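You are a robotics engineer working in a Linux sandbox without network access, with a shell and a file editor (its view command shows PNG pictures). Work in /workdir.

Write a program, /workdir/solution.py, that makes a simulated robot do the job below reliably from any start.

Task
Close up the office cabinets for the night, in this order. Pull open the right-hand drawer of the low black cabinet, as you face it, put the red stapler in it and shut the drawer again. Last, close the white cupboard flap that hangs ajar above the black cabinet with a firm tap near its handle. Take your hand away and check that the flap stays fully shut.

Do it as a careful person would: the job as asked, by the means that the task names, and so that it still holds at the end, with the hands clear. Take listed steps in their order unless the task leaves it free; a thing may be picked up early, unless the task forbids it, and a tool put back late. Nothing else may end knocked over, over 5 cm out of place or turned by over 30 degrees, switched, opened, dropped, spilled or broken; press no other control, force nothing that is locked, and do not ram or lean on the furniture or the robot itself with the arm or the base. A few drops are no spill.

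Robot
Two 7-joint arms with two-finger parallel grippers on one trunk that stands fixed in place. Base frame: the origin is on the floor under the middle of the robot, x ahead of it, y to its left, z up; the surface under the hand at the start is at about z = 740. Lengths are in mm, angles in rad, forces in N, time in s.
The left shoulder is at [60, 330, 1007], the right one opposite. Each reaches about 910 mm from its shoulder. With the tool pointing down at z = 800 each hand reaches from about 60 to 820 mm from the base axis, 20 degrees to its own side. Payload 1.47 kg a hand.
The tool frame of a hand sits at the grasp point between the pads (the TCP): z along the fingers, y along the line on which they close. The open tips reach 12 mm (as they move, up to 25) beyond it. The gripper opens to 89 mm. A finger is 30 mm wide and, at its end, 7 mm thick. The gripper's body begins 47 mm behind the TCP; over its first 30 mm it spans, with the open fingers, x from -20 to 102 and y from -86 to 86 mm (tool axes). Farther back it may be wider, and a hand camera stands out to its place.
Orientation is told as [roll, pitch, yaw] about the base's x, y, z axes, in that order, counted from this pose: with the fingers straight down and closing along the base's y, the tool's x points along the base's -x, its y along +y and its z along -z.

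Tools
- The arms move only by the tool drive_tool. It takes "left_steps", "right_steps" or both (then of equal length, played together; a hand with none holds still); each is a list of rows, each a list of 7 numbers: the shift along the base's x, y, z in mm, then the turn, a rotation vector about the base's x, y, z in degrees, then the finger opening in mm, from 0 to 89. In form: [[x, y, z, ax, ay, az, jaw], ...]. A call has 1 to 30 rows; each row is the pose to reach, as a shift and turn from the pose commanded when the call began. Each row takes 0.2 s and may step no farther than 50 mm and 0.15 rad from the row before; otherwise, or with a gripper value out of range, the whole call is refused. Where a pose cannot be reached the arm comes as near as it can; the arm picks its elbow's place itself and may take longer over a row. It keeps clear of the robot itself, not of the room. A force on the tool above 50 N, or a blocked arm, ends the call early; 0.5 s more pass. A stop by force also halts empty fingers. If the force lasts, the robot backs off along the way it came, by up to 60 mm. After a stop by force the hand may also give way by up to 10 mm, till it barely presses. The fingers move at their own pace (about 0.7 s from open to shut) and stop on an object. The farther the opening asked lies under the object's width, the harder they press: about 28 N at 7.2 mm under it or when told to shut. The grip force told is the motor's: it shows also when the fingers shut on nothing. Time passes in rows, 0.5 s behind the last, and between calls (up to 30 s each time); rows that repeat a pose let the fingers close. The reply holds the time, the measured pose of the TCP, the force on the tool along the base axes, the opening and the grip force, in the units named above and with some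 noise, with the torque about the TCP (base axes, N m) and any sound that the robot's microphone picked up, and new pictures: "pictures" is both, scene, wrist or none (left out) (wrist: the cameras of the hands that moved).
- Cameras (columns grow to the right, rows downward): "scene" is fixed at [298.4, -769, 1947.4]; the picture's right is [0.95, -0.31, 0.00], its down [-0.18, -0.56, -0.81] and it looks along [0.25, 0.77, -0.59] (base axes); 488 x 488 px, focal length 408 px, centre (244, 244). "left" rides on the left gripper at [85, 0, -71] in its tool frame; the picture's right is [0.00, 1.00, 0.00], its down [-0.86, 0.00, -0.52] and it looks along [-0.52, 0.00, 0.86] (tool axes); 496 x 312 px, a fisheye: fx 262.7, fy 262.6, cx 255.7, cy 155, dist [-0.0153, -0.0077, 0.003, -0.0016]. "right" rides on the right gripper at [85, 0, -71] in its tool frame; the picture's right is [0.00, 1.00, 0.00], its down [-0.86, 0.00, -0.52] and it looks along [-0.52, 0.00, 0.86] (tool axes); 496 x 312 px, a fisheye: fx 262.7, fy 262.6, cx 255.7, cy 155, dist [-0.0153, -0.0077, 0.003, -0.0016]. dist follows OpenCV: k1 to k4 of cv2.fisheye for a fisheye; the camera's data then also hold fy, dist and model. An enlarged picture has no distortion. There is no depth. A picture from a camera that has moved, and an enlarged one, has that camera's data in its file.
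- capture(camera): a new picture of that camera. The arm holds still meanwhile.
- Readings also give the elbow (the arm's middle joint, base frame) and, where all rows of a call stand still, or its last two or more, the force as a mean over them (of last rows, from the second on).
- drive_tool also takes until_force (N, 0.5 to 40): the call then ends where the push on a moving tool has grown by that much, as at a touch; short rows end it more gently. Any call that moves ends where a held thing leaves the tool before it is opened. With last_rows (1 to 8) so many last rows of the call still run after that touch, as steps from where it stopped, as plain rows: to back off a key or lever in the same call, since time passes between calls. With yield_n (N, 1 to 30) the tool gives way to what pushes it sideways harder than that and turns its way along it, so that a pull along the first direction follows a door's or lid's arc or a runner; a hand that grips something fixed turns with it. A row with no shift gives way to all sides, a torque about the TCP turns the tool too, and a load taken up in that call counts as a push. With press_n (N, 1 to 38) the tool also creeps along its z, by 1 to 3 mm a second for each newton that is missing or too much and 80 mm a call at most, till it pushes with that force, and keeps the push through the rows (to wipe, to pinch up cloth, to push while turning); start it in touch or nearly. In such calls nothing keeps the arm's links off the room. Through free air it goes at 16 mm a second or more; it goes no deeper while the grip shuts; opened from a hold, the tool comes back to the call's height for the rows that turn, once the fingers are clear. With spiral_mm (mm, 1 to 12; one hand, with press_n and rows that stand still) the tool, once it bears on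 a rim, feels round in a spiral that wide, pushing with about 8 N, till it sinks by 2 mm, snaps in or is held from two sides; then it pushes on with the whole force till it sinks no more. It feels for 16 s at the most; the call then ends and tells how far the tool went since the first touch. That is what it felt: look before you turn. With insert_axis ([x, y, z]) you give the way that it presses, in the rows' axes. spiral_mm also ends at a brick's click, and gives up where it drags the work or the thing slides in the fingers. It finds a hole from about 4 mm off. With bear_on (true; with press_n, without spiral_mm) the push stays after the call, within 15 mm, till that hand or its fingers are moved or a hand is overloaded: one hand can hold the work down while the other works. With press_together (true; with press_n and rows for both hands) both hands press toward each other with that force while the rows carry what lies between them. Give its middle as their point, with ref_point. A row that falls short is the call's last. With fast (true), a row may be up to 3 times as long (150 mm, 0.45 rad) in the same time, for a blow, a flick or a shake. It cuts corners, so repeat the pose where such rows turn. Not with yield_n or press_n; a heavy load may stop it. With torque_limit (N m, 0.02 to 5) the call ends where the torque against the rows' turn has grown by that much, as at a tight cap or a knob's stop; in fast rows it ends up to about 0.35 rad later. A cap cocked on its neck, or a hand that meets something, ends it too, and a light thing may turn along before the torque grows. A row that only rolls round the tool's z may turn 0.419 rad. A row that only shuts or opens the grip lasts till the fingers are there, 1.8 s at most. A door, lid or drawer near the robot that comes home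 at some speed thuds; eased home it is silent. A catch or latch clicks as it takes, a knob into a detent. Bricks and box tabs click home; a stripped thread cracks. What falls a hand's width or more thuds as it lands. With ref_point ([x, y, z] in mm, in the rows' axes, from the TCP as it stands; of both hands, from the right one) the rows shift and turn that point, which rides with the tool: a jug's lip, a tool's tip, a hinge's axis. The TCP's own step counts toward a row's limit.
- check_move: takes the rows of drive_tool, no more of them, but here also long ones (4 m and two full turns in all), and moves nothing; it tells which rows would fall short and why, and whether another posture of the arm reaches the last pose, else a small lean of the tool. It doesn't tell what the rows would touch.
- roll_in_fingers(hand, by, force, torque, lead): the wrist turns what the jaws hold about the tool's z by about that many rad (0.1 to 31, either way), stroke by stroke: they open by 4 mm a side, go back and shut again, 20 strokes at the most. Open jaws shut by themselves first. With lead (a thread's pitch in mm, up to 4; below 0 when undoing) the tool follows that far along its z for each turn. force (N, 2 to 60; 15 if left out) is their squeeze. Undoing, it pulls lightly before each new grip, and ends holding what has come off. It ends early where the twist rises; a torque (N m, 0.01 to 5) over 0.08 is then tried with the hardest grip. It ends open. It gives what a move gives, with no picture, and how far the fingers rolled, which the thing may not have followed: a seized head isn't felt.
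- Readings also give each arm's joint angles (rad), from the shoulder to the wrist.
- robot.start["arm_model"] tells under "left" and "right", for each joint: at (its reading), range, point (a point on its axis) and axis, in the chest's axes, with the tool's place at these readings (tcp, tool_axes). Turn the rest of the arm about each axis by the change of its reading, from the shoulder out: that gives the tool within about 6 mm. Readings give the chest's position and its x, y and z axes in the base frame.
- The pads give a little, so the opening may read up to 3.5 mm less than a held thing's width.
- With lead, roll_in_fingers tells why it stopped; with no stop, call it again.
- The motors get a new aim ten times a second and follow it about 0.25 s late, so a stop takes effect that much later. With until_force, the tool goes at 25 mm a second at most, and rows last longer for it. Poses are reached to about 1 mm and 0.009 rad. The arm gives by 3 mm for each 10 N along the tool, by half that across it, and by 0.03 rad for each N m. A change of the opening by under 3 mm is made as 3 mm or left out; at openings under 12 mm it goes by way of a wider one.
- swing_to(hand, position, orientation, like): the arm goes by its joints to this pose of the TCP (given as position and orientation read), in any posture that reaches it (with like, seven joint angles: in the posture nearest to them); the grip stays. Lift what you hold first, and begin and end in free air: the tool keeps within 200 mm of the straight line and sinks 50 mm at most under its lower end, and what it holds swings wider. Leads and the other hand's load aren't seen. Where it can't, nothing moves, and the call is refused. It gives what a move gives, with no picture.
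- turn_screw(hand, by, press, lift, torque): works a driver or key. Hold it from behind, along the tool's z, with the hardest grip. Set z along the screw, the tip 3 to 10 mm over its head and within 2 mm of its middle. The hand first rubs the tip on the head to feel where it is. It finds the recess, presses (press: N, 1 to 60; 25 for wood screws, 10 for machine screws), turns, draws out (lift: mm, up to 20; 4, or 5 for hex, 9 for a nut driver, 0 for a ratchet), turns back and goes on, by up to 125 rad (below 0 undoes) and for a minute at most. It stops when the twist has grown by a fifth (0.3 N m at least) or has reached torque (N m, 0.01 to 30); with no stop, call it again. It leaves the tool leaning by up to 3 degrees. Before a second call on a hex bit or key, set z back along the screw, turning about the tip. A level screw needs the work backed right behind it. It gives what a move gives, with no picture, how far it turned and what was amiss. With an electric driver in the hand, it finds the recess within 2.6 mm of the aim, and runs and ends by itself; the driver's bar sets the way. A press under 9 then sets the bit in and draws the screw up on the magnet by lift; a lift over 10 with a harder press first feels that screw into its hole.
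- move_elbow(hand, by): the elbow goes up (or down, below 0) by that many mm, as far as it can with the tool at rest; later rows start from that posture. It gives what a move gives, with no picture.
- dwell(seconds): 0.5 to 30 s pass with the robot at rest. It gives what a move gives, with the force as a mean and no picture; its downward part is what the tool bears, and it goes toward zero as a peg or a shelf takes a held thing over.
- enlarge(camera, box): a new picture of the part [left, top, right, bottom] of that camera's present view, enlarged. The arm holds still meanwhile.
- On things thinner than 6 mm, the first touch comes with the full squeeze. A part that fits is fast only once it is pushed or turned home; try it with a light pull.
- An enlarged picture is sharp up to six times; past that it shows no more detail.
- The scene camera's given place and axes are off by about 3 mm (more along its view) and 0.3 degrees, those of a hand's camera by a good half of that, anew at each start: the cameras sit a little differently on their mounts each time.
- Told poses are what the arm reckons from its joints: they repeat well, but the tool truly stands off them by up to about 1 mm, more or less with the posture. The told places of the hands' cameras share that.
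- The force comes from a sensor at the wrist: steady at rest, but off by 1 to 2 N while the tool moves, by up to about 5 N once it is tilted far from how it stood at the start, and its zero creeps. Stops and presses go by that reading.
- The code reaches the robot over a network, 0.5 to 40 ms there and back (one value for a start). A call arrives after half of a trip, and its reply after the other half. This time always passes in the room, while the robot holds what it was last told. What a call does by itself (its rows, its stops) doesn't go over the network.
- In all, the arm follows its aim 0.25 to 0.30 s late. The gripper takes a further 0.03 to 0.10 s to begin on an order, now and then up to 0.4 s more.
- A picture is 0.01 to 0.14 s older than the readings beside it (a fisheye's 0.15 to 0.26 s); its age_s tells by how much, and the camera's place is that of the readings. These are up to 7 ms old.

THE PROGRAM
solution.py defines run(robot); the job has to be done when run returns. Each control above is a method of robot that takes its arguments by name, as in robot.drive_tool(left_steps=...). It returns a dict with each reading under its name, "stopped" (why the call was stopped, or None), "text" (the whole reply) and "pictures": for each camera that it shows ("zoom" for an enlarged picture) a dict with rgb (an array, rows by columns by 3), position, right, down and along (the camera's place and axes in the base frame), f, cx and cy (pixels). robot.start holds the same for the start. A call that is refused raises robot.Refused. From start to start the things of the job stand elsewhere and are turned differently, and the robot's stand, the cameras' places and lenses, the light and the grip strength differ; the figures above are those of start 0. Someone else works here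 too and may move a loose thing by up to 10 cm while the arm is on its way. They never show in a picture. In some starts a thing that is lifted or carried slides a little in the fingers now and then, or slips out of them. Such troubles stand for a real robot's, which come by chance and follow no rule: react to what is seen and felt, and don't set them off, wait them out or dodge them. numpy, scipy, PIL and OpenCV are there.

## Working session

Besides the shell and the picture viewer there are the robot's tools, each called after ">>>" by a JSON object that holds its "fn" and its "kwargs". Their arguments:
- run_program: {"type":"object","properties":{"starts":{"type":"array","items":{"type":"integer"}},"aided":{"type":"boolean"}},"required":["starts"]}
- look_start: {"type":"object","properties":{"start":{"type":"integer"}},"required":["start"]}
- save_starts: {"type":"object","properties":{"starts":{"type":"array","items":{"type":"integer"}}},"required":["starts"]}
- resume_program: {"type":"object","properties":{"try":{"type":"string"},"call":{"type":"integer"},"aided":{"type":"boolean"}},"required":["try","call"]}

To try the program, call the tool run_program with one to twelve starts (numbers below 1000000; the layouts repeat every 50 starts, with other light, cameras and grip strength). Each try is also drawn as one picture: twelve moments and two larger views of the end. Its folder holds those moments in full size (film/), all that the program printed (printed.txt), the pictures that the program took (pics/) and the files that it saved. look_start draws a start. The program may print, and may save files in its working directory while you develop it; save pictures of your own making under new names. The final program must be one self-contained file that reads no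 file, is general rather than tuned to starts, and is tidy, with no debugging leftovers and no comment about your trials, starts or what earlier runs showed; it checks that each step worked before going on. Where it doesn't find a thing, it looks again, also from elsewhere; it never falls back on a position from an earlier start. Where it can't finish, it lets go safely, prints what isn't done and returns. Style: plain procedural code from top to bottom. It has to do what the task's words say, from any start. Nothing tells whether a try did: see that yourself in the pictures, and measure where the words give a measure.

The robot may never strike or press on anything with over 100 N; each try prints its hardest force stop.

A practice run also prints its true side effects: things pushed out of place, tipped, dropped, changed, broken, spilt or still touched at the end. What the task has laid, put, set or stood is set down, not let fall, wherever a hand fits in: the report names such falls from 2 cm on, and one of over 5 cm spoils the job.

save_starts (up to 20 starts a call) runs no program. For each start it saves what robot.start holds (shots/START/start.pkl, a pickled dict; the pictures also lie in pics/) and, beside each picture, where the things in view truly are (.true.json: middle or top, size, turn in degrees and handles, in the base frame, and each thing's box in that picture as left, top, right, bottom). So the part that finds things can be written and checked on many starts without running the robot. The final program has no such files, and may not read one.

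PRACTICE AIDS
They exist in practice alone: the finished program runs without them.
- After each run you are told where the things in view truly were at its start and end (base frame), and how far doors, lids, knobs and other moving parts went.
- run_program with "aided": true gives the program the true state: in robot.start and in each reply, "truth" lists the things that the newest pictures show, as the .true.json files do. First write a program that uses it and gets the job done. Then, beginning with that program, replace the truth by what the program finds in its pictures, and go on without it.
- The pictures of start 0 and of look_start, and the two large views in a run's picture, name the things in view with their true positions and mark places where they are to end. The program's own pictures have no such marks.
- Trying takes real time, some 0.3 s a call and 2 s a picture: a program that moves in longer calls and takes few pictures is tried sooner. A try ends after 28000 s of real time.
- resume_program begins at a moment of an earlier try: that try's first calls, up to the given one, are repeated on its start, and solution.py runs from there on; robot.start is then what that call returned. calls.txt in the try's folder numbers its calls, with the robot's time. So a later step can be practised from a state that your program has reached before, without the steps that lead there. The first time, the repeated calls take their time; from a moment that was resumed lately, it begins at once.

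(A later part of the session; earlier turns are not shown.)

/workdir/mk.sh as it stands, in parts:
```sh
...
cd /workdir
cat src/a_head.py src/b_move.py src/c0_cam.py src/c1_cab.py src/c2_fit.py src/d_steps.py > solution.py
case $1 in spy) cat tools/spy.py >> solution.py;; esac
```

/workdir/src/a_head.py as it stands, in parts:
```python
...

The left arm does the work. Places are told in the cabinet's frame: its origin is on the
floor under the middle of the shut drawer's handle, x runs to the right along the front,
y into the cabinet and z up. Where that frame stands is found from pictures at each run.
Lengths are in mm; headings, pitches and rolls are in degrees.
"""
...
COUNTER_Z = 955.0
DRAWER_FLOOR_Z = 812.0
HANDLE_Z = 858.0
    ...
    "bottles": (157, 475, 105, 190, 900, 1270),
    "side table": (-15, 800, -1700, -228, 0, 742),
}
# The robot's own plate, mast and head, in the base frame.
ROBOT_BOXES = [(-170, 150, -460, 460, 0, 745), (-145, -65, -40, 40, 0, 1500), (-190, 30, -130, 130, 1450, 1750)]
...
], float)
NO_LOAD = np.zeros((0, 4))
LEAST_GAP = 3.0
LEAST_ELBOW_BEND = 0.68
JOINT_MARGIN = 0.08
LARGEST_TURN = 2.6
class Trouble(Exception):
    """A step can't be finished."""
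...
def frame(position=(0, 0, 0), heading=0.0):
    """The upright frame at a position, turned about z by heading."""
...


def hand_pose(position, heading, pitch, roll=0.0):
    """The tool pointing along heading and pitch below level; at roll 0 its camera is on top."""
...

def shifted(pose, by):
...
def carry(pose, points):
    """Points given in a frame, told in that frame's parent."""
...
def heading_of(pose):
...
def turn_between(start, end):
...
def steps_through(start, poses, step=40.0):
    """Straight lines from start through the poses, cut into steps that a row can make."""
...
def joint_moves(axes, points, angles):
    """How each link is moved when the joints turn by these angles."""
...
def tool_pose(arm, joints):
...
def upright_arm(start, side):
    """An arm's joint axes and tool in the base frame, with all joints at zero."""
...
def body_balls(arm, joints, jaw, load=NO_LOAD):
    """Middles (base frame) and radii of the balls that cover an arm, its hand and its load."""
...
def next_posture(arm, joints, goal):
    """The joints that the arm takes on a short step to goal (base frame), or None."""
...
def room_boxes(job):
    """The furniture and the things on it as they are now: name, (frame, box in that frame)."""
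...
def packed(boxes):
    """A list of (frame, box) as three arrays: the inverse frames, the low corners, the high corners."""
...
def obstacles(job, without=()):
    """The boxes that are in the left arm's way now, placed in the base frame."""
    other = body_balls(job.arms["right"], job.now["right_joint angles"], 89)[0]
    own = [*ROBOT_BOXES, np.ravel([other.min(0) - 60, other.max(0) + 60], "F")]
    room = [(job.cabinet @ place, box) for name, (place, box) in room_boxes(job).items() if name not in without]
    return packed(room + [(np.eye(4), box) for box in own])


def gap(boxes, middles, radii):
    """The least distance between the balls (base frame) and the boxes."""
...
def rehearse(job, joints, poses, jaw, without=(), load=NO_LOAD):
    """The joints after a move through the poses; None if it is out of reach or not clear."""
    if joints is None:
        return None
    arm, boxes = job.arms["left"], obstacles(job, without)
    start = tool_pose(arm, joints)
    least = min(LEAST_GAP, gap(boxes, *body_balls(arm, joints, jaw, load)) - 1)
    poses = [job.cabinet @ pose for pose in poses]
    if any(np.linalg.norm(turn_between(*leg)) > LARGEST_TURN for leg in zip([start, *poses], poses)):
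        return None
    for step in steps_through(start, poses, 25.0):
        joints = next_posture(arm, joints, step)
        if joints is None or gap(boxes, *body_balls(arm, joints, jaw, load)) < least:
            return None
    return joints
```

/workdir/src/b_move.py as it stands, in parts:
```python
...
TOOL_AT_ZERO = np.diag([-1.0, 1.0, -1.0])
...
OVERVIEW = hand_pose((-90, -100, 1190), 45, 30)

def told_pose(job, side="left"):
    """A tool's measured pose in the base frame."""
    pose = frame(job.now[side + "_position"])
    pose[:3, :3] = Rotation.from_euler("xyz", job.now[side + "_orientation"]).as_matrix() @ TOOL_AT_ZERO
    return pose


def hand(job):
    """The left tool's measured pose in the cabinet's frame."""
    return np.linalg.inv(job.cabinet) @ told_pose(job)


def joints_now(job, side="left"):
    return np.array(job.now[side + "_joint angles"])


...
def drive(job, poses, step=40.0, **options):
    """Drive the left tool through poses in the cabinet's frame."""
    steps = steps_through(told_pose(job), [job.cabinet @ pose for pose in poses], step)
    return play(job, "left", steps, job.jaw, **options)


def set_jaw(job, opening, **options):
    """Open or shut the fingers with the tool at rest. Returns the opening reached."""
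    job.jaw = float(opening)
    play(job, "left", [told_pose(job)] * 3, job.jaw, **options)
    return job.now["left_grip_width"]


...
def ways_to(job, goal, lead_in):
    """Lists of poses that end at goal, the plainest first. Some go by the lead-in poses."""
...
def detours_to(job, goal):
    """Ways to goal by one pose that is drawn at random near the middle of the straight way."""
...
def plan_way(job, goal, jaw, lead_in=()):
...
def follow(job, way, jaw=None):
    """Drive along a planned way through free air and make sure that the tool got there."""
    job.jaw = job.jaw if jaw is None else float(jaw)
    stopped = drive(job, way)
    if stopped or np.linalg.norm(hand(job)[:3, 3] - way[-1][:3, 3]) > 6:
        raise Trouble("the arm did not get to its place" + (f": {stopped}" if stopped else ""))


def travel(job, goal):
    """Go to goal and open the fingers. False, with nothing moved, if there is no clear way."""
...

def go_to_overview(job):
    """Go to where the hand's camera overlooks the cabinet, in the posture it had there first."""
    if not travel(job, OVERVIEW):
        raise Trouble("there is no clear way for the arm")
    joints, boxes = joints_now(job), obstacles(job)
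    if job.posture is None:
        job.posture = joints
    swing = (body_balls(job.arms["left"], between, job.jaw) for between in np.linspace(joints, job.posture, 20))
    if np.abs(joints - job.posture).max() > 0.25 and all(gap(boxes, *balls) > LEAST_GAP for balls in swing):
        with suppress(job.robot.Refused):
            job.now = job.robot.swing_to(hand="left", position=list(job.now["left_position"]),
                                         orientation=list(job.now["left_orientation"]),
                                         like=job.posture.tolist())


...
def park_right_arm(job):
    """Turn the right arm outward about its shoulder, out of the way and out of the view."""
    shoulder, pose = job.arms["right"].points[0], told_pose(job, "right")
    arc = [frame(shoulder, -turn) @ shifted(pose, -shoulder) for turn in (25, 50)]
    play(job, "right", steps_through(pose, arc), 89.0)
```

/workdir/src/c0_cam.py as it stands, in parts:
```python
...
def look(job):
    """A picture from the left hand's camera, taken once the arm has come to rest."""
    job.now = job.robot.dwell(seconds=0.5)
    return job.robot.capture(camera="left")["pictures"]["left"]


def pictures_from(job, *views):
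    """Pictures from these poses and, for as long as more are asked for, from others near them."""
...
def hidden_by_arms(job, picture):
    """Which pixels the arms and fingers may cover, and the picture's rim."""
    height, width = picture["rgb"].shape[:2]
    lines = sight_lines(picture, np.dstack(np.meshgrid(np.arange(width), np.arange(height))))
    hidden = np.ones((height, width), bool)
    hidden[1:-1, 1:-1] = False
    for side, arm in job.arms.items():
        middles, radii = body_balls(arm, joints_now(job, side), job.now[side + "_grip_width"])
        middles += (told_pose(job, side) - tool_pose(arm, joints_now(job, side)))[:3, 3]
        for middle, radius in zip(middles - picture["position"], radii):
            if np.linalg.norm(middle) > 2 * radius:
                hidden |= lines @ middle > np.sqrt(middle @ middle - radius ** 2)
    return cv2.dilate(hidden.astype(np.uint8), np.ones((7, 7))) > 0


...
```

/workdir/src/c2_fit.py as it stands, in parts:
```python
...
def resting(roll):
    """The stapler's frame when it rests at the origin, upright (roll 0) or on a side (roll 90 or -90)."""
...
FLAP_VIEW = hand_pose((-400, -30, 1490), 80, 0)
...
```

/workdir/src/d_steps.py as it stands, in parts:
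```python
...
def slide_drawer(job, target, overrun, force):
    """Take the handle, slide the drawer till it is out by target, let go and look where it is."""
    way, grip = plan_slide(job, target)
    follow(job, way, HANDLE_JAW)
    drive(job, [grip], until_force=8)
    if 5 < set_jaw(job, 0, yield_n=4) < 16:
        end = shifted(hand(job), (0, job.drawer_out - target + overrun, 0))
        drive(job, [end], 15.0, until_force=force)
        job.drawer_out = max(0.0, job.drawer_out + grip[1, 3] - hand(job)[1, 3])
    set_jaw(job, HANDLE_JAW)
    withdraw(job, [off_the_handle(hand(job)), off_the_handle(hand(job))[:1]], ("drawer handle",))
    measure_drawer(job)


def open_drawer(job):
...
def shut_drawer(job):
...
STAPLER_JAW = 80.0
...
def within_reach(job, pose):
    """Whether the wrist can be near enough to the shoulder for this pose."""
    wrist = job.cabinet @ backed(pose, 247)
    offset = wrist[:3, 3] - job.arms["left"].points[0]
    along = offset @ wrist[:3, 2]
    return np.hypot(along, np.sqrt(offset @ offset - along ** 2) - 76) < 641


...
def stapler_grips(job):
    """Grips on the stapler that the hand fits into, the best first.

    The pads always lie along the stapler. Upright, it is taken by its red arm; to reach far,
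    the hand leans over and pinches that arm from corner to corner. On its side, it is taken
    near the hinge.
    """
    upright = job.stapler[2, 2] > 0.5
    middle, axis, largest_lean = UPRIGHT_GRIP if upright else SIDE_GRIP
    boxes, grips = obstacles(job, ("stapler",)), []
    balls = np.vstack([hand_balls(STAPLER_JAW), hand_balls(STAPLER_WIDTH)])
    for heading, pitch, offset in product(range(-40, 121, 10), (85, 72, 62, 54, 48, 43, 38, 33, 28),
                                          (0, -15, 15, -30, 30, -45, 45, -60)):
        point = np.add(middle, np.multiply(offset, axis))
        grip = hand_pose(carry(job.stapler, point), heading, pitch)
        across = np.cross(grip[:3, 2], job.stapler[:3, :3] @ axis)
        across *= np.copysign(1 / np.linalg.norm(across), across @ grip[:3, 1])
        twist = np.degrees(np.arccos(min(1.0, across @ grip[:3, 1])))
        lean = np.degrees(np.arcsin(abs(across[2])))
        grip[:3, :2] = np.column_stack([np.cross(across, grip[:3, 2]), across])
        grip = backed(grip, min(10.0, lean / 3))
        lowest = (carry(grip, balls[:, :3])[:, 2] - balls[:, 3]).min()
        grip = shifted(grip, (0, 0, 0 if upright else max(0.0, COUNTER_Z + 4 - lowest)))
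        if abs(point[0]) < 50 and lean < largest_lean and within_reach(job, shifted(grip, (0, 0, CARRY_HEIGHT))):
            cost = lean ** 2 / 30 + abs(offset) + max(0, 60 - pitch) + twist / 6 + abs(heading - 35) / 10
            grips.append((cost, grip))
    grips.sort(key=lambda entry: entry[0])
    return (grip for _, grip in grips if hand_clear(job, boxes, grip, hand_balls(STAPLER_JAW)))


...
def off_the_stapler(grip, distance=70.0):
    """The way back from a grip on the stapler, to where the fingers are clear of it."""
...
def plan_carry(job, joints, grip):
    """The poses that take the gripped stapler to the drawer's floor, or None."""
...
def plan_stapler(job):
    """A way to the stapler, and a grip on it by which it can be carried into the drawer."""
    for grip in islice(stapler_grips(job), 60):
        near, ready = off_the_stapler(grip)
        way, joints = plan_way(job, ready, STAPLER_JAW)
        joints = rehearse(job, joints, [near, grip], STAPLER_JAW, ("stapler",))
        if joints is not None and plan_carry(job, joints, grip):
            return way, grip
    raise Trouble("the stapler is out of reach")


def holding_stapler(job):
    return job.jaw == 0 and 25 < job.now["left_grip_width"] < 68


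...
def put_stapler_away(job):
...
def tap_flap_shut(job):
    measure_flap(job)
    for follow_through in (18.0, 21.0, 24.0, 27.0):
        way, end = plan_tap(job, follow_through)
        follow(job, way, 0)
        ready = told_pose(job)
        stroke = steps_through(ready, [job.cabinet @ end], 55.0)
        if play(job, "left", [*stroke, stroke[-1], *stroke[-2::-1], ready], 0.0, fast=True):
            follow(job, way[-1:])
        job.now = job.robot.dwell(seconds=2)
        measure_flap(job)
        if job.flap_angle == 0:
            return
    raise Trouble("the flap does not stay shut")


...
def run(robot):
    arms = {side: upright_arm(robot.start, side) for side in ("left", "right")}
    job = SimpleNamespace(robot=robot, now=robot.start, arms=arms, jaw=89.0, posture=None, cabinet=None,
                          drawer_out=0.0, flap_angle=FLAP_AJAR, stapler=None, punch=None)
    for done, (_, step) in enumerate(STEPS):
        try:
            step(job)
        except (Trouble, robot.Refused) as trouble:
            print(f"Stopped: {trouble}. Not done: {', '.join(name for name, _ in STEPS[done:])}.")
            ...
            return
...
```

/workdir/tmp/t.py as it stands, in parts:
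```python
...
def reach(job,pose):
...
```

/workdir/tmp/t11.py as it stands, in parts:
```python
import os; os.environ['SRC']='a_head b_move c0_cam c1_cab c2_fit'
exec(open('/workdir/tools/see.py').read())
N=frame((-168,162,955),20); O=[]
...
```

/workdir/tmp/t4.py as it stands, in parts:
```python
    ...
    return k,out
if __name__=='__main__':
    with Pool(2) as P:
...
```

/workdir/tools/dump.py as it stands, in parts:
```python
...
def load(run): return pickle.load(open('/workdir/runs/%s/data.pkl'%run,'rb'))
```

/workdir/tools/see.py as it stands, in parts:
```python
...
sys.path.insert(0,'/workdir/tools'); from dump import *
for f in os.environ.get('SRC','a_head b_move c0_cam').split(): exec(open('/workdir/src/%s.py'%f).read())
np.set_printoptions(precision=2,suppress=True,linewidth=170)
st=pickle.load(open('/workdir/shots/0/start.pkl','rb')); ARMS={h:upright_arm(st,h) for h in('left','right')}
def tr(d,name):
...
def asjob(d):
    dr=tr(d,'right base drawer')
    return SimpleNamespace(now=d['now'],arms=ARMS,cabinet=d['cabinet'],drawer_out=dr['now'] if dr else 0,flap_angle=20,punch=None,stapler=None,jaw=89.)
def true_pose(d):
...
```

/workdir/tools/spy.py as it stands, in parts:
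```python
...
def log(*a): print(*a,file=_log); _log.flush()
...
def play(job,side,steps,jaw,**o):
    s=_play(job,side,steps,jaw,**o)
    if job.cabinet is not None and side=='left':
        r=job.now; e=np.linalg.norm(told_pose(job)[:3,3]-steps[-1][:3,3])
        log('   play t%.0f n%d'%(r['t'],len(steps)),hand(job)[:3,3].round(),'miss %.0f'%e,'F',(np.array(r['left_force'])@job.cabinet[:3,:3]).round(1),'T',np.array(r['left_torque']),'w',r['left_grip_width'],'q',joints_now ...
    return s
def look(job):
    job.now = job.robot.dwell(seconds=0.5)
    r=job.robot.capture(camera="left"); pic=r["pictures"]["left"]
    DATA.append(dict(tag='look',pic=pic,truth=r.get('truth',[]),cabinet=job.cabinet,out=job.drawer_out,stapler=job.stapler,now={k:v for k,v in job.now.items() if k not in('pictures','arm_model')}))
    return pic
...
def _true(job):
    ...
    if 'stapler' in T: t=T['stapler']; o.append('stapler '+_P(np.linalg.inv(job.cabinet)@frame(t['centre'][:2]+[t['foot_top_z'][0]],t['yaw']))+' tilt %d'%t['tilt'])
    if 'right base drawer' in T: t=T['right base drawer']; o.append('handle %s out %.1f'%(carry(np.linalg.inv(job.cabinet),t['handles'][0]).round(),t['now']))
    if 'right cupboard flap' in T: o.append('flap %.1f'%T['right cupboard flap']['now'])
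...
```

View /workdir/runs/018_start57/film.png

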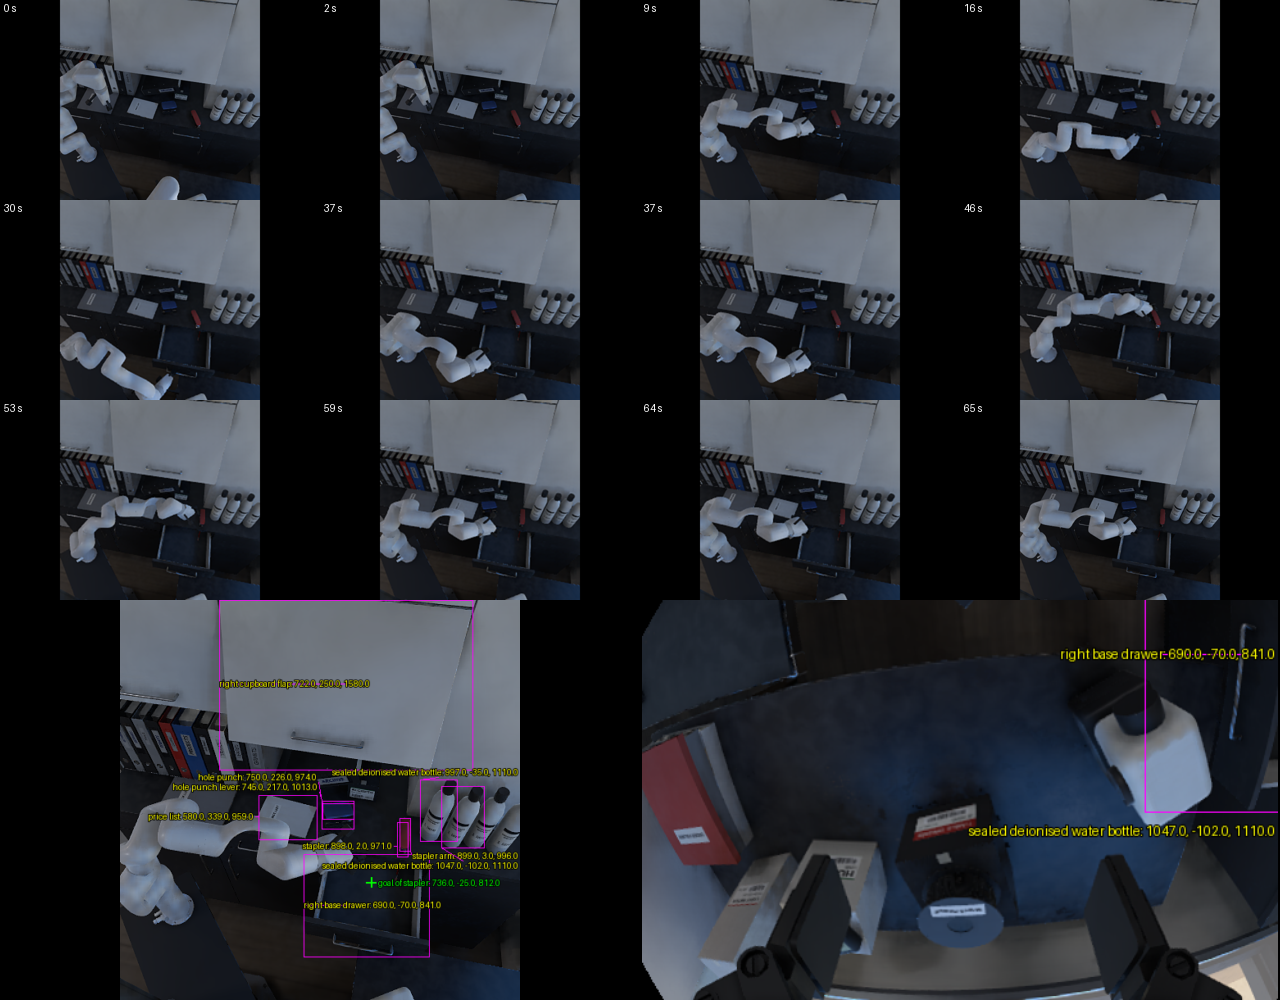

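```bash
cd /workdir; python3 - <<'E'
def sub(f,a,b,n=1):
    f='/workdir/'+f; s=open(f).read(); assert a in s,(f,a); open(f,'w').write(s.replace(a,b,n))
A='src/a_head.py'
sub(A,'''The left arm does the work. Places are told in the cabinet's frame: its origin is on the
floor under the middle of the shut drawer's handle, x runs to the right along the front,
y into the cabinet and z up. Where that frame stands is found from pictures at each run.
Lengths are in mm; headings, pitches and rolls are in degrees.''','''The left arm does the work; the right one only fetches a stapler that the left can't reach.
Places are told in the cabinet's frame: its origin is on the floor under the middle of the
shut drawer's handle, x runs to the right along the front, y into the cabinet and z up.
Where that frame stands is found from pictures at each run.
Lengths are in mm; headings, pitches and rolls are in degrees.''')
sub(A,'''    "side table": (-15, 800, -1700, -228, 0, 742),
''','''    "side table": (-15, 800, -1700, -228, 0, 742),
    "stores": (-15, 800, -1700, -680, 0, 1050),
''')
sub(A,'NO_LOAD =','OTHER_SIDE = {"left": "right", "right": "left"}\nNO_LOAD =')
sub(A,'''in the left arm's way now, placed in the base frame."""
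    other = body_balls(job.arms["right"], job.now["right_joint angles"], 89)[0]''','''in the working arm's way now, placed in the base frame."""
    side = OTHER_SIDE[job.side]
    other = body_balls(job.arms[side], job.now[side + "_joint angles"], 89)[0]''')
sub(A,'arm, boxes = job.arms["left"]','arm, boxes = job.arms[job.side]')
B='src/b_move.py'
sub(B,'''def told_pose(job, side="left"):
    """A tool's measured pose in the base frame."""
    pose = frame(job.now[side + "_position"])
    pose[:3, :3] = Rotation.from_euler("xyz", job.now[side + "_orientation"]).as_matrix() @ TOOL_AT_ZERO
    return pose
''','''def reading(job, name, side=None):
    """One of the latest readings of the working arm, or of the arm on the side named."""
    return np.array(job.now[f"{side or job.side}_{name}"])


def told_pose(job, side=None):
    """A tool's measured pose in the base frame."""
    pose = frame(reading(job, "position", side))
    pose[:3, :3] = Rotation.from_euler("xyz", reading(job, "orientation", side)).as_matrix() @ TOOL_AT_ZERO
    return pose
''')
sub(B,"The left tool's measured","The working tool's measured")
sub(B,'''def joints_now(job, side="left"):
    return np.array(job.now[side + "_joint angles"])''','''def joints_now(job, side=None):
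    return reading(job, "joint angles", side)''')
sub(B,'Drive the left tool through','Drive the working tool through')
sub(B,'play(job, "left", steps, job.jaw','play(job, job.side, steps, job.jaw')
sub(B,'''play(job, "left", [told_pose(job)] * 3, job.jaw, **options)
    return job.now["left_grip_width"]''','''play(job, job.side, [told_pose(job)] * 3, job.jaw, **options)
    return reading(job, "grip_width")''')
sub(B,'''    stopped = drive(job, way)
    if stopped or np.linalg.norm(hand(job)[:3, 3] - way[-1][:3, 3]) > 6:
        raise Trouble("the arm did not get to its place" + (f": {stopped}" if stopped else ""))
''','''    for poses, tolerance in ((way, 3.0), (way[-1:], 10.0)):
        stopped = drive(job, poses)
        if stopped:
            raise Trouble(f"the arm was stopped on its way: {stopped}")
        if np.linalg.norm(hand(job)[:3, 3] - way[-1][:3, 3]) < tolerance:
            return
    raise Trouble("the arm did not get to its place")
''')
sub(B,'''def go_to_overview(job):
    """Go to where the hand's camera overlooks the cabinet, in the posture it had there first."""
    if not travel''','''def work_with(job, side):
    """Go on with the arm on this side; if the other one is at work, put that aside first."""
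    if side != job.side and not travel(job, np.linalg.inv(job.cabinet) @ job.rests[job.side]):
        raise Trouble("there is no clear way to put the arm aside")
    job.side = side


def go_to_overview(job):
    """Go to where the left hand's camera overlooks the cabinet, in the posture it had there first."""
    work_with(job, "left")
    if not travel''')
sub(B,'''position=list(job.now["left_position"]),
                                         orientation=list(job.now["left_orientation"]),
                                         like=job.posture.tolist())''','''position=reading(job, "position").tolist(),
                                         orientation=reading(job, "orientation").tolist(),
                                         like=job.posture.tolist())''')
sub(B,'''    play(job, "right", steps_through(pose, arc), 89.0)
''','''    play(job, "right", steps_through(pose, arc), 89.0)
    job.rests = {side: told_pose(job, side) for side in job.arms}
''')
C='src/c0_cam.py'
sub(C,"from the left hand's camera","from the working hand's camera")
sub(C,'capture(camera="left")["pictures"]["left"]','capture(camera=job.side)["pictures"][job.side]')
sub(C,'job.now[side + "_grip_width"]','reading(job, "grip_width", side)')
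D='src/d_steps.py'
sub(D,'job.arms["left"].points[0]','job.arms[job.side].points[0]')
sub(D,'job.now["left_grip_width"] < 68','reading(job, "grip_width") < 68')
sub(D,'play(job, "left", [*stroke','play(job, job.side, [*stroke')
sub(D,'''    for heading, pitch, offset in product(range(-40, 121, 10), (85, 72, 62, 54, 48, 43, 38, 33, 28),
                                          (0, -15, 15, -30, 30, -45, 45, -60)):''','''    outward = job.stapler[:3, 3] - carry(np.linalg.inv(job.cabinet), job.arms[job.side].points[0])
    for turn, pitch, offset in product(range(-80, 91, 10), (85, 72, 62, 54, 48, 43, 38, 33, 28),
                                       (0, -15, 15, -30, 30, -45, 45, -60)):''')
sub(D,'grip = hand_pose(carry(job.stapler, point), heading, pitch)','grip = hand_pose(carry(job.stapler, point), np.degrees(np.arctan2(*outward[1::-1])) + turn, pitch)')
sub(D,'abs(heading - 35) / 10','abs(turn) / 10')
sub(D,'''    for grip in islice(stapler_grips(job), 60):
        near, ready = off_the_stapler(grip)
        way, joints = plan_way(job, ready, STAPLER_JAW)
        joints = rehearse(job, joints, [near, grip], STAPLER_JAW, ("stapler",))
        if joints is not None and plan_carry(job, joints, grip):
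            return way, grip
    raise''','''    for side in ("left", "right"):
        work_with(job, side)
        for grip in islice(stapler_grips(job), 60):
            near, ready = off_the_stapler(grip)
            way, joints = plan_way(job, ready, STAPLER_JAW)
            joints = rehearse(job, joints, [near, grip], STAPLER_JAW, ("stapler",))
            if joints is not None and plan_carry(job, joints, grip):
                return way, grip
    raise''')
sub(D,'''"""A way to the stapler, and a grip on it by which it can be carried into the drawer."""''','''"""Choose an arm, its way to the stapler, and a grip by which that can be carried into the drawer."""''')
sub(D,'''arms=arms, jaw=89.0, posture=None, cabinet=None,
                          drawer_out=0.0,''','''arms=arms, side="left", jaw=89.0, rests=None, posture=None,
                          cabinet=None, drawer_out=0.0,''')
S='tools/spy.py'
sub(S,"and side=='left':","and side==job.side:")
sub(S,"r['left_force']","r[side+'_force']"); sub(S,"r['left_torque']","r[side+'_torque']"); sub(S,"r['left_grip_width']","r[side+'_grip_width']")
sub(S,'''capture(camera="left"); pic=r["pictures"]["left"]''','''capture(camera=job.side); pic=r["pictures"][job.side]''')
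sub(S,"log('   play t","log('   play',side[0],'t"); sub(S,"out=job.drawer_out,","out=job.drawer_out,side=job.side,")
sub('tools/see.py',"arms=ARMS,","arms=ARMS,side=d.get('side','left'),")
E
cat > tools/fake.py <<'E'
# kinematic stand-in for the robot, to test the planning offline
import sys,pickle,time,os,numpy as np
from multiprocessing import Pool
for f in('a_head','b_move','c0_cam','c1_cab','c2_fit','d_steps'): exec(open('/workdir/src/%s.py'%f).read())
np.set_printoptions(precision=2,suppress=True,linewidth=170)
STANDS={'A':((718,28),-45),'B':((754,-7),-45),'C':((683,-7),-45),'D':((438,528),0),'E':((438,478),0)}
st=pickle.load(open('/workdir/shots/0/start.pkl','rb'))
def setq(job,side,q):
    a=job.arms[side]; T=joint_moves(a.axes,a.points,q)[-1]@a.tool
    job.now={**job.now,side+'_joint angles':q,side+'_position':T[:3,3],side+'_orientation':Rotation.from_matrix(T[:3,:3]@TOOL_AT_ZERO).as_euler('xyz'),'stopped':None}
def play(job,side,steps,jaw,**o):
    q=joints_now(job,side); W=job.W
    global JOINT_MARGIN,LEAST_ELBOW_BEND
    keep=JOINT_MARGIN,LEAST_ELBOW_BEND; JOINT_MARGIN,LEAST_ELBOW_BEND=0,0.5
    stopped=None
    try:
      for s in steps_through(told_pose(job,side),steps,25 if 'until_force' not in o else 4):
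        if side==job.side:
            h=np.linalg.inv(job.cabinet)@s
            if W.held is not None and 'until_force' in o:
                P=h@W.held; z=carry(P,(0,0,25))[2]-(25 if P[2,2]>.5 else 19)
                if z<(DRAWER_FLOOR_Z if P[1,3]<15 else COUNTER_Z): stopped='touch'; break
            if W.bar and h[1,3]>0: stopped='touch'; break
        q=next_posture(job.arms[side],q,s)
        if q is None: raise Trouble('FAKE: fell short')
        setq(job,side,q)
    finally: JOINT_MARGIN,LEAST_ELBOW_BEND=keep
    if side==job.side:
        h=hand(job); w=jaw
        if o.get('fast'): W.flap=0
        if W.held is not None: W.stapler=h@W.held
        if W.bar: W.out=max(0,-h[1,3]-8)
        if jaw>0:
            if W.held is not None: W.stapler=frame((*W.stapler[:2,3],0),heading_of(W.stapler))@frame((0,0,DRAWER_FLOOR_Z if W.stapler[1,3]<15 else COUNTER_Z))@frame((0,0,resting(W.roll)[2,3]))@shifted(resting(W.roll),-resting(W.roll)[:3,3])
            W.held=None; W.bar=False
        elif abs(h[2,3]-HANDLE_Z)<10 and abs(h[1,3]+W.out)<20 and W.held is None: W.bar=True; w=11
        elif W.held is not None or np.linalg.norm(h[:3,3]-carry(W.stapler,(0,0,40)))<85:
            if W.held is None: W.grips.append((side,h,W.stapler))
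            W.held=np.linalg.inv(h)@W.stapler; w=36
        job.now[side+'_grip_width']=w; W.qs.append(q)
    return stopped
def go(job,p):
    for _ in pictures_from(job,p): return
    raise Trouble('no way to view')
def look(job): return None
def find_stapler(job): go_to_overview(job); job.stapler=job.W.stapler
def stapler_stayed(job,tolerance=0): job.stapler=job.W.stapler; return True
def measure_drawer(job): go(job,shifted(OVERVIEW,(0,-job.drawer_out*0.7,0))); job.drawer_out=job.W.out
def measure_flap(job): go(job,FLAP_VIEW); job.flap_angle=job.W.flap
def mk(stand,sp):
    (x,y),a=stand; roll=sp[3] if len(sp)>3 else 0
    job=SimpleNamespace(now=dict(st),side='left',arms={h:upright_arm(st,h) for h in('left','right')},cabinet=frame((x,y,0),a),drawer_out=0,flap_angle=20,punch=frame((-168,162,955),20),stapler=frame((sp[0],sp[1],955),sp[2])@resting(roll),jaw=89.,posture=None,robot=SimpleNamespace())
    job.robot.dwell=lambda seconds: job.now
    job.robot.Refused=KeyError
    def swing_to(hand,position,orientation,like): setq(job,'left',np.array(like)); return job.now
    job.robot.swing_to=swing_to
    job.W=SimpleNamespace(held=None,bar=False,out=0,flap=20,stapler=job.stapler,grips=[],qs=[],roll=roll)
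    return job
def describe(job):
    return [(s[0],'lean%.0f'%np.degrees(np.arcsin(abs(h[2,1]))),'pitch%.0f'%np.degrees(np.arcsin(-h[2,2])),'x%.0f'%(np.linalg.inv(P)@h)[0,3]) for s,h,P in job.W.grips]
def one(arg):
    name,stand,sp=arg; job=mk(stand,sp); t=time.time()
    try:
        park_right_arm(job); go_to_overview(job); open_drawer(job); put_stapler_away(job); shut_drawer(job); tap_flap_shut(job); r='ok'
    except Trouble as e: r=str(e)
    return name,tuple(np.round(sp).astype(int).tolist()),r,round(time.time()-t),describe(job)
def only_stapler(arg):
    name,stand,sp=arg; job=mk(stand,sp); t=time.time()
    try:
        park_right_arm(job); go_to_overview(job); job.drawer_out=job.W.out=296; put_stapler_away(job); r='ok'
    except Trouble as e: r=str(e)
    return name,tuple(np.round(sp).astype(int).tolist()),r,round(time.time()-t),describe(job)
def known():
    import json,glob
    out=[]
    for k in range(30):
        T=[t for f in glob.glob('/workdir/shots/%d/**/*scene*.true.json'%k,recursive=True) for t in json.load(open(f))['things']]
        dr=[t for t in T if t['name']=='right base drawer'][0]; s=[t for t in T if t['name']=='stapler'][0]
        n=np.array(dr['axis']); o=np.array(dr['handles'][0]); a=np.degrees(np.arctan2(n[0],-n[1]))
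        p=np.linalg.inv(frame((o[0],o[1],0),a))@frame(s['centre'],s['yaw'])
        out.append((k,((o[0],o[1]),a),(p[0,3],p[1,3],heading_of(p))))
    return out
def letter(stand): return min(STANDS,key=lambda k:np.hypot(*np.subtract(STANDS[k][0],stand[0])))
def free(sp,margin=8):
    job=mk(STANDS['A'],sp); R=room_boxes(job)
    B=packed([R[k] for k in('punch','wall','archive','papers')]+[(frame((192,153,955)),(-25,25,-25,25,0,300))])
    pts=carry(job.stapler,[(x,y,10) for x in np.linspace(-75,75,11) for y in(-19,19)])
    return gap(B,pts,np.zeros(len(pts)))>margin and pts[:,1].min()>15 and np.hypot(*(pts[:,:2]-(192,153)).T).min()>35+margin
def moved(n,seed=0):
    rng=np.random.default_rng(seed); K=known(); out=[]
    while len(out)<n:
        k,stand,sp=K[len(out)%30]; r=rng.uniform(45,100); a=rng.uniform(0,2*np.pi); q=(sp[0]+r*np.cos(a),sp[1]+r*np.sin(a),sp[2]+rng.uniform(-30,30))
        if free(q): out.append(('%d%s'%(k,letter(stand)),stand,q))
    return out
def fallen(n,seed=0):
    rng=np.random.default_rng(seed); K=known(); out=[]
    while len(out)<n:
        k,stand,sp=K[len(out)%30]; f=rng.uniform(0,1); q=(sp[0]*(.6+.4*f)+rng.normal(0,12),45+(sp[1]-45)*f+rng.normal(0,12),sp[2]+rng.uniform(-15,15),rng.choice([90,-90]))
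        if free(q,0): out.append(('%d%s'%(k,letter(stand)),stand,q))
    return out
if __name__=='__main__':
    mode=sys.argv[1]; n=int(sys.argv[2]) if len(sys.argv)>2 else 30
    f,L={'known':lambda:(one,known()),'moved':lambda:(only_stapler,moved(n)),'fallen':lambda:(only_stapler,fallen(n))}[mode]()
    with Pool() as P: R=P.map(f,L,1)
    for r in R:
        if r[2]!='ok' or r[4][0][0]=='r' or len(sys.argv)>3: print(r)
    print(mode,sum(r[2]=='ok' for r in R),'of',len(R),'max time',max(r[3] for r in R))
E
export OMP_NUM_THREADS=1; time python3 tools/fake.py moved 90
```

```text
('6A', (21, 263, 66), 'the stapler is out of reach', 0, [])
('7B', (86, 140, 110), 'the stapler is out of reach', 1, [])
('7B', (79, 145, 107), 'the stapler is out of reach', 0, [])
('21B', (63, 174, -41), 'the stapler is out of reach', 0, [])
moved 86 of 90 max time 2
real	0m17.257s
user	0m32.323s
sys	0m0.103s
```

```bash
cd /workdir; export OMP_NUM_THREADS=1; python3 - <<'E'
__name__='x'; exec(open('/workdir/tools/fake.py').read())
print(only_stapler(('57',STANDS['B'],(98,108,90))))
E
time python3 tools/fake.py moved 450; time python3 tools/fake.py fallen 120
```

```text
('57', (98, 108, 90), 'ok', 1, [('r', 'lean24', 'pitch33', 'x-36')])
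('6A', (21, 263, 66), 'the stapler is out of reach', 0, [])
('7B', (86, 140, 110), 'the stapler is out of reach', 0, [])
('7B', (79, 145, 107), 'the stapler is out of reach', 0, [])
('21B', (63, 174, -41), 'the stapler is out of reach', 0, [])
('7B', (96, 85, 132), 'ok', 1, [('r', 'lean51', 'pitch38', 'x-18')])
('7B', (51, 178, 135), 'the stapler is out of reach', 0, [])
('18A', (25, 264, 51), 'the stapler is out of reach', 1, [])
('3B', (12, 212, -158), 'the stapler is out of reach', 0, [])
('7B', (64, 181, 112), 'the stapler is out of reach', 0, [])
('21B', (-15, 197, -6), 'the stapler is out of reach', 0, [])
('12A', (128, 127, 94), 'ok', 1, [('r', 'lean27', 'pitch33', 'x-52')])
('25B', (23, 212, -146), 'the stapler is out of reach', 0, [])
('22B', (12, 193, 67), 'the stapler is out of reach', 1, [])
('7B', (78, 150, 136), 'the stapler is out of reach', 0, [])
('25B', (42, 220, -119), 'the stapler is out of reach', 0, [])
('7B', (103, 102, 117), 'ok', 1, [('r', 'lean43', 'pitch38', 'x-51')])
moved 437 of 450 max time 2
('7B', (64, 107, 101, 90), 'the stapler is out of reach', 0, [])
('10A', (44, 89, 127, -90), 'the stapler is out of reach', 0, [])
('12A', (48, 101, 112, -90), 'the stapler is out of reach', 1, [])
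('19A', (39, 65, -49, 90), 'the stapler is out of reach', 0, [])
('2A', (7, 172, -13, -90), 'the stapler is out of reach', 0, [])
('5D', (-11, 92, -2, 90), 'there is no clear way for the arm', 0, [('l', 'lean0', 'pitch85', 'x45')])
('7B', (32, 92, 121, -90), 'the stapler is out of reach', 0, [])
('12A', (33, 93, 117, 90), 'ok', 1, [('r', 'lean15', 'pitch38', 'x-4')])
('15A', (30, 163, -173, -90), 'the stapler is out of reach', 0, [])
('18A', (-8, 166, 20, 90), 'the stapler is out of reach', 0, [])
('19A', (41, 125, -71, -90), 'ok', 1, [('r', 'lean5', 'pitch38', 'x46')])
('21B', (-1, 115, -14, 90), 'the stapler is out of reach', 0, [])
('28C', (52, 139, 91, 90), 'ok', 1, [('r', 'lean11', 'pitch33', 'x27')])
('7B', (46, 95, 116, 90), 'the stapler is out of reach', 0, [])
('10A', (59, 95, 143, -90), 'the stapler is out of reach', 0, [])
('12A', (77, 102, 111, 90), 'the stapler is out of reach', 0, [])
('19A', (37, 104, -75, 90), 'ok', 1, [('r', 'lean3', 'pitch48', 'x46')])
('28C', (49, 116, 101, -90), 'there is no clear way to put the arm aside', 1, [('r', 'lean13', 'pitch38', 'x41')])
('5D', (-1, 122, -21, -90), 'there is no clear way for the arm', 1, [('l', 'lean0', 'pitch85', 'x45')])
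('7B', (66, 98, 114, -90), 'the stapler is out of reach', 0, [])
('10A', (36, 105, 137, -90), 'the stapler is out of reach', 0, [])
('12A', (66, 122, 108, -90), 'the stapler is out of reach', 0, [])
('19A', (45, 87, -67, 90), 'ok', 1, [('r', 'lean11', 'pitch48', 'x47')])
fallen 102 of 120 max time 1
real	1m20.382s
user	2m35.732s
sys	0m0.127s

real	0m20.880s
user	0m39.722s
sys	0m0.111s
```

```bash
cd /workdir; export OMP_NUM_THREADS=1; python3 - <<'E'
__name__='x'; exec(open('/workdir/tools/fake.py').read())
_p=play
def play(job,side,steps,jaw,**o):
    r=_p(job,side,steps,jaw,**o)
    if job.cabinet is not None: h=hand(job); print(side[0],h[:3,3].round(),'z',h[:3,2].round(1),'x',h[:3,0].round(1),jaw,joints_now(job).round(1),o)
    return r
print(ARMS if 0 else upright_arm(st,'left').range.T)
for a in[('5D',STANDS['D'],(-11,92,-2,90)),('28C',STANDS['C'],(49,116,101,-90))]: print(only_stapler(a))
E
```

```text
[[-3.05 -2.02 -3.05 -0.05 -3.05 -1.66 -3.05]
 [ 3.05  2.06  3.05  3.16  3.05  3.11  3.05]]
r [-111. -198. 1229.] z [ 0.  0. -1.] x [-1.  0.  0.] 89.0 [ 1.6 -0.9 -0.6  1.7 -0.6  2.2 -2.3] {}
l [ -90. -100. 1190.] z [ 0.6  0.6 -0.5] x [0.4 0.4 0.9] 89.0 [-0.1 -1.2  0.1  2.7 -0.7  1.   1. ] {}
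l [ -90. -100. 1190.] z [ 0.6  0.6 -0.5] x [0.4 0.4 0.9] 89.0 [-0.1 -1.2  0.1  2.7 -0.7  1.   1. ] {}
l [  28.   89. 1073.] z [ 0.1  0.  -1. ] x [ 1.  -0.   0.1] 80.0 [ 0.9 -0.  -1.5  1.8  0.   1.3 -0.7] {}
l [  31.   89. 1018.] z [ 0.1  0.  -1. ] x [ 1.  -0.   0.1] 80.0 [ 0.8  0.1 -1.5  1.9  0.2  1.2 -0.8] {'until_force': 4}
l [ 34.  89. 984.] z [ 0.1  0.  -1. ] x [ 1.  -0.   0.1] 80.0 [ 0.7  0.2 -1.4  2.   0.3  1.1 -0.8] {'until_force': 4}
l [ 34.  89. 984.] z [ 0.1  0.  -1. ] x [ 1.  -0.   0.1] 0.0 [ 0.7  0.2 -1.4  2.   0.3  1.1 -0.8] {}
l [  34.   89. 1006.] z [ 0.1  0.  -1. ] x [ 1.  -0.   0.1] 0.0 [ 0.7  0.2 -1.4  1.9  0.2  1.2 -0.8] {}
l [  43. -133. 1006.] z [ 0.1  0.  -1. ] x [ 1.  -0.   0.1] 0.0 [ 1.7  0.6 -2.1  2.2  0.6  1.3 -0.7] {}
l [  44. -133.  881.] z [ 0.1  0.  -1. ] x [ 1.  -0.   0.1] 0.0 [ 1.5  0.5 -1.7  2.4  0.7  0.9 -0.7] {}
l [  44. -133.  842.] z [ 0.1  0.  -1. ] x [ 1.  -0.   0.1] 0.0 [ 1.4  0.5 -1.5  2.4  0.8  0.8 -0.7] {'until_force': 4}
l [  44. -133.  842.] z [ 0.1  0.  -1. ] x [ 1.  -0.   0.1] 80.0 [ 1.4  0.5 -1.5  2.4  0.8  0.8 -0.7] {}
l [  38. -133.  932.] z [ 0.1  0.  -1. ] x [ 1.  -0.   0.1] 80.0 [ 1.6  0.6 -1.9  2.3  0.7  1.1 -0.7] {}
('5D', (-11, 92, -2, 90), 'there is no clear way for the arm', 0, [('l', 'lean0', 'pitch85', 'x45')])
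r [-490.  -13. 1229.] z [ 0.  0. -1.] x [-0.7 -0.7  0. ] 89.0 [ 1.6 -0.9 -0.6  1.7 -0.6  2.2 -2.3] {}
l [ -90. -100. 1190.] z [ 0.6  0.6 -0.5] x [0.4 0.4 0.9] 89.0 [ 1.  -0.1 -0.2  1.9 -1.1  0.8  1.4] {}
l [ -90. -100. 1190.] z [ 0.6  0.6 -0.5] x [0.4 0.4 0.9] 89.0 [ 1.  -0.1 -0.2  1.9 -1.1  0.8  1.4] {}
l [-490.  -13. 1230.] z [ 0. -0. -1.] x [-0.7 -0.7  0. ] 89.0 [ 1.6 -0.9 -0.6  1.7 -0.6  2.2 -2.3] {}
r [  40.  101. 1052.] z [-0.   0.8 -0.6] x [-0.3  0.6  0.8] 80.0 [ 0.8  0.8 -0.7  1.1  1.3  0.7 -1.3] {}
r [  39.  129. 1011.] z [-0.   0.8 -0.6] x [-0.3  0.6  0.8] 80.0 [ 0.8  1.  -0.7  1.   1.3  0.7 -1.3] {'until_force': 4}
r [ 39. 156. 989.] z [-0.   0.8 -0.6] x [-0.3  0.6  0.8] 80.0 [ 0.7  1.1 -0.7  0.8  1.3  0.7 -1.2] {'until_force': 4}
r [ 39. 156. 989.] z [-0.   0.8 -0.6] x [-0.3  0.6  0.8] 0.0 [ 0.7  1.1 -0.7  0.8  1.3  0.7 -1.2] {}
r [  39.  156. 1011.] z [-0.   0.8 -0.6] x [-0.3  0.6  0.8] 0.0 [ 0.7  1.1 -0.7  0.7  1.3  0.7 -1.2] {}
r [  28.  -58. 1011.] z [ 0.4  0.7 -0.6] x [0.  0.7 0.8] 0.0 [ 1.5  0.5 -1.   2.   1.2  0.1 -1. ] {}
r [ 28. -58. 886.] z [ 0.4  0.7 -0.6] x [0.  0.7 0.8] 0.0 [ 1.3  0.7 -0.8  1.8  2.2  0.1 -2. ] {}
r [ 28. -58. 847.] z [ 0.4  0.7 -0.6] x [0.  0.7 0.8] 0.0 [ 1.3  0.8 -0.9  1.8  2.4  0.2 -2. ] {'until_force': 4}
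r [ 28. -58. 847.] z [ 0.4  0.7 -0.6] x [0.  0.7 0.8] 80.0 [ 1.3  0.8 -0.9  1.8  2.4  0.2 -2. ] {}
r [   1. -105.  910.] z [ 0.4  0.7 -0.6] x [0.  0.7 0.8] 80.0 [ 1.5  0.6 -1.   2.   2.3  0.1 -2.1] {}
('28C', (49, 116, 101, -90), 'there is no clear way to put the arm aside', 1, [('r', 'lean14', 'pitch38', 'x41')])
```

```bash
cd /workdir; export OMP_NUM_THREADS=1; cat > tools/why.py <<'E'
def why(job,way,jaw=89.,without=()):
    arm=job.arms[job.side]; q=joints_now(job); boxes=obstacles(job,without); names=[n for n in room_boxes(job) if n not in without]+['plate','mast','head','other arm']
    poses=[job.cabinet@p for p in way]; start=tool_pose(arm,q); least=min(3,gap(boxes,*body_balls(arm,q,jaw))-1)
    if any(np.linalg.norm(turn_between(*l))>LARGEST_TURN for l in zip([start,*poses],poses)): return 'turn'
    S=steps_through(start,poses,25.)
    for i,s in enumerate(S):
        q2=next_posture(arm,q,s)
        if q2 is None: return 'ik %d/%d'%(i,len(S)),q.round(2)
        q=q2; m,r=body_balls(arm,q,jaw)
        if gap(boxes,m,r)<least:
            g=[gap([b[k:k+1] for b in boxes],m,r) for k in range(len(names))]; k=int(np.argmin(g))
            return 'gap %d/%d'%(i,len(S)),names[k],'ball',int(np.argmin([gap([b[k:k+1] for b in boxes],m[j:j+1],r[j:j+1]) for j in range(len(r))])),q.round(1)
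    return 'ok',q.round(1)
E
python3 - <<'E'
__name__='x'; exec(open('/workdir/tools/fake.py').read()); exec(open('/workdir/tools/why.py').read())
_t=travel
def travel(job,goal):
    r=_t(job,goal)
    if not r:
        for w in chain(ways_to(job,goal,()),islice(detours_to(job,goal),6)): print(why(job,w))
    return r
for a in[('5D',STANDS['D'],(-11,92,-2,90)),('28C',STANDS['C'],(49,116,101,-90))]: print(only_stapler(a))
E
```

```text
('gap 7/15', 'mast', 'ball', 6, array([ 2. ,  1.2, -2.4,  2.6,  0.8,  1.1, -0.5]))
('gap 17/23', 'mast', 'ball', 7, array([ 1.9,  1.3, -2.6,  2.4,  0.8,  1.2, -0.4]))
('gap 17/24', 'mast', 'ball', 7, array([ 1.9,  1.3, -2.6,  2.4,  0.8,  1.2, -0.4]))
('gap 17/24', 'mast', 'ball', 7, array([ 1.9,  1.3, -2.6,  2.4,  0.8,  1.2, -0.4]))
('gap 24/34', 'mast', 'ball', 7, array([ 1.8,  1.3, -2.4,  2.4,  0.7,  1.5,  0.4]))
('gap 30/49', 'mast', 'ball', 5, array([ 2.1,  1.1, -2.7,  2.6,  0.8,  1.2, -1.5]))
('gap 9/17', 'mast', 'ball', 6, array([ 2. ,  1.3, -2.5,  2.4,  0.7,  1.2, -0.4]))
turn
('gap 12/17', 'mast', 'ball', 6, array([ 1.9,  1.3, -2.4,  2.6,  0.9,  0.9, -0.3]))
turn
('gap 4/19', 'mast', 'ball', 5, array([ 2.1,  1.2, -2.4,  2.8,  0.8,  1.2, -0.6]))
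turn
('5D', (-11, 92, -2, 90), 'there is no clear way for the arm', 1, [('l', 'lean0', 'pitch85', 'x45')])
('ik 3/27', array([ 1.53,  0.13, -1.  ,  2.23,  1.96, -0.05, -2.18]))
('ik 9/33', array([ 0.36,  0.21,  0.26,  1.48,  2.61, -0.63, -2.83]))
('ik 9/34', array([ 0.36,  0.21,  0.26,  1.48,  2.61, -0.63, -2.83]))
('ik 22/45', array([ 0.66, -0.19, -0.  ,  1.7 ,  2.71, -0.81, -2.85]))
('gap 1/31', 'stapler', 'ball', 35, array([ 1.7,  0.5, -1.2,  2.2,  2.3,  0.1, -2.3]))
turn
('ik 3/28', array([ 1.53,  0.14, -1.  ,  2.21,  2.  , -0.07, -2.17]))
('ik 22/58', array([ 0.95, -0.37, -0.73,  1.97,  2.96, -0.97, -1.74]))
('gap 0/29', 'stapler', 'ball', 35, array([ 1.5,  0.4, -1. ,  2.1,  2.2,  0.1, -2.1]))
('ik 44/58', array([ 0.68, -0.68, -0.52,  1.89,  2.79, -1.57, -0.09]))
('ik 4/31', array([ 2.05,  0.11, -1.47,  2.27,  2.34, -0.1 , -2.56]))
('ik 47/58', array([ 0.45, -0.52, -0.57,  1.79,  2.88, -1.57, -0.13]))
('28C', (49, 116, 101, -90), 'there is no clear way to put the arm aside', 1, [('r', 'lean14', 'pitch38', 'x41')])
```

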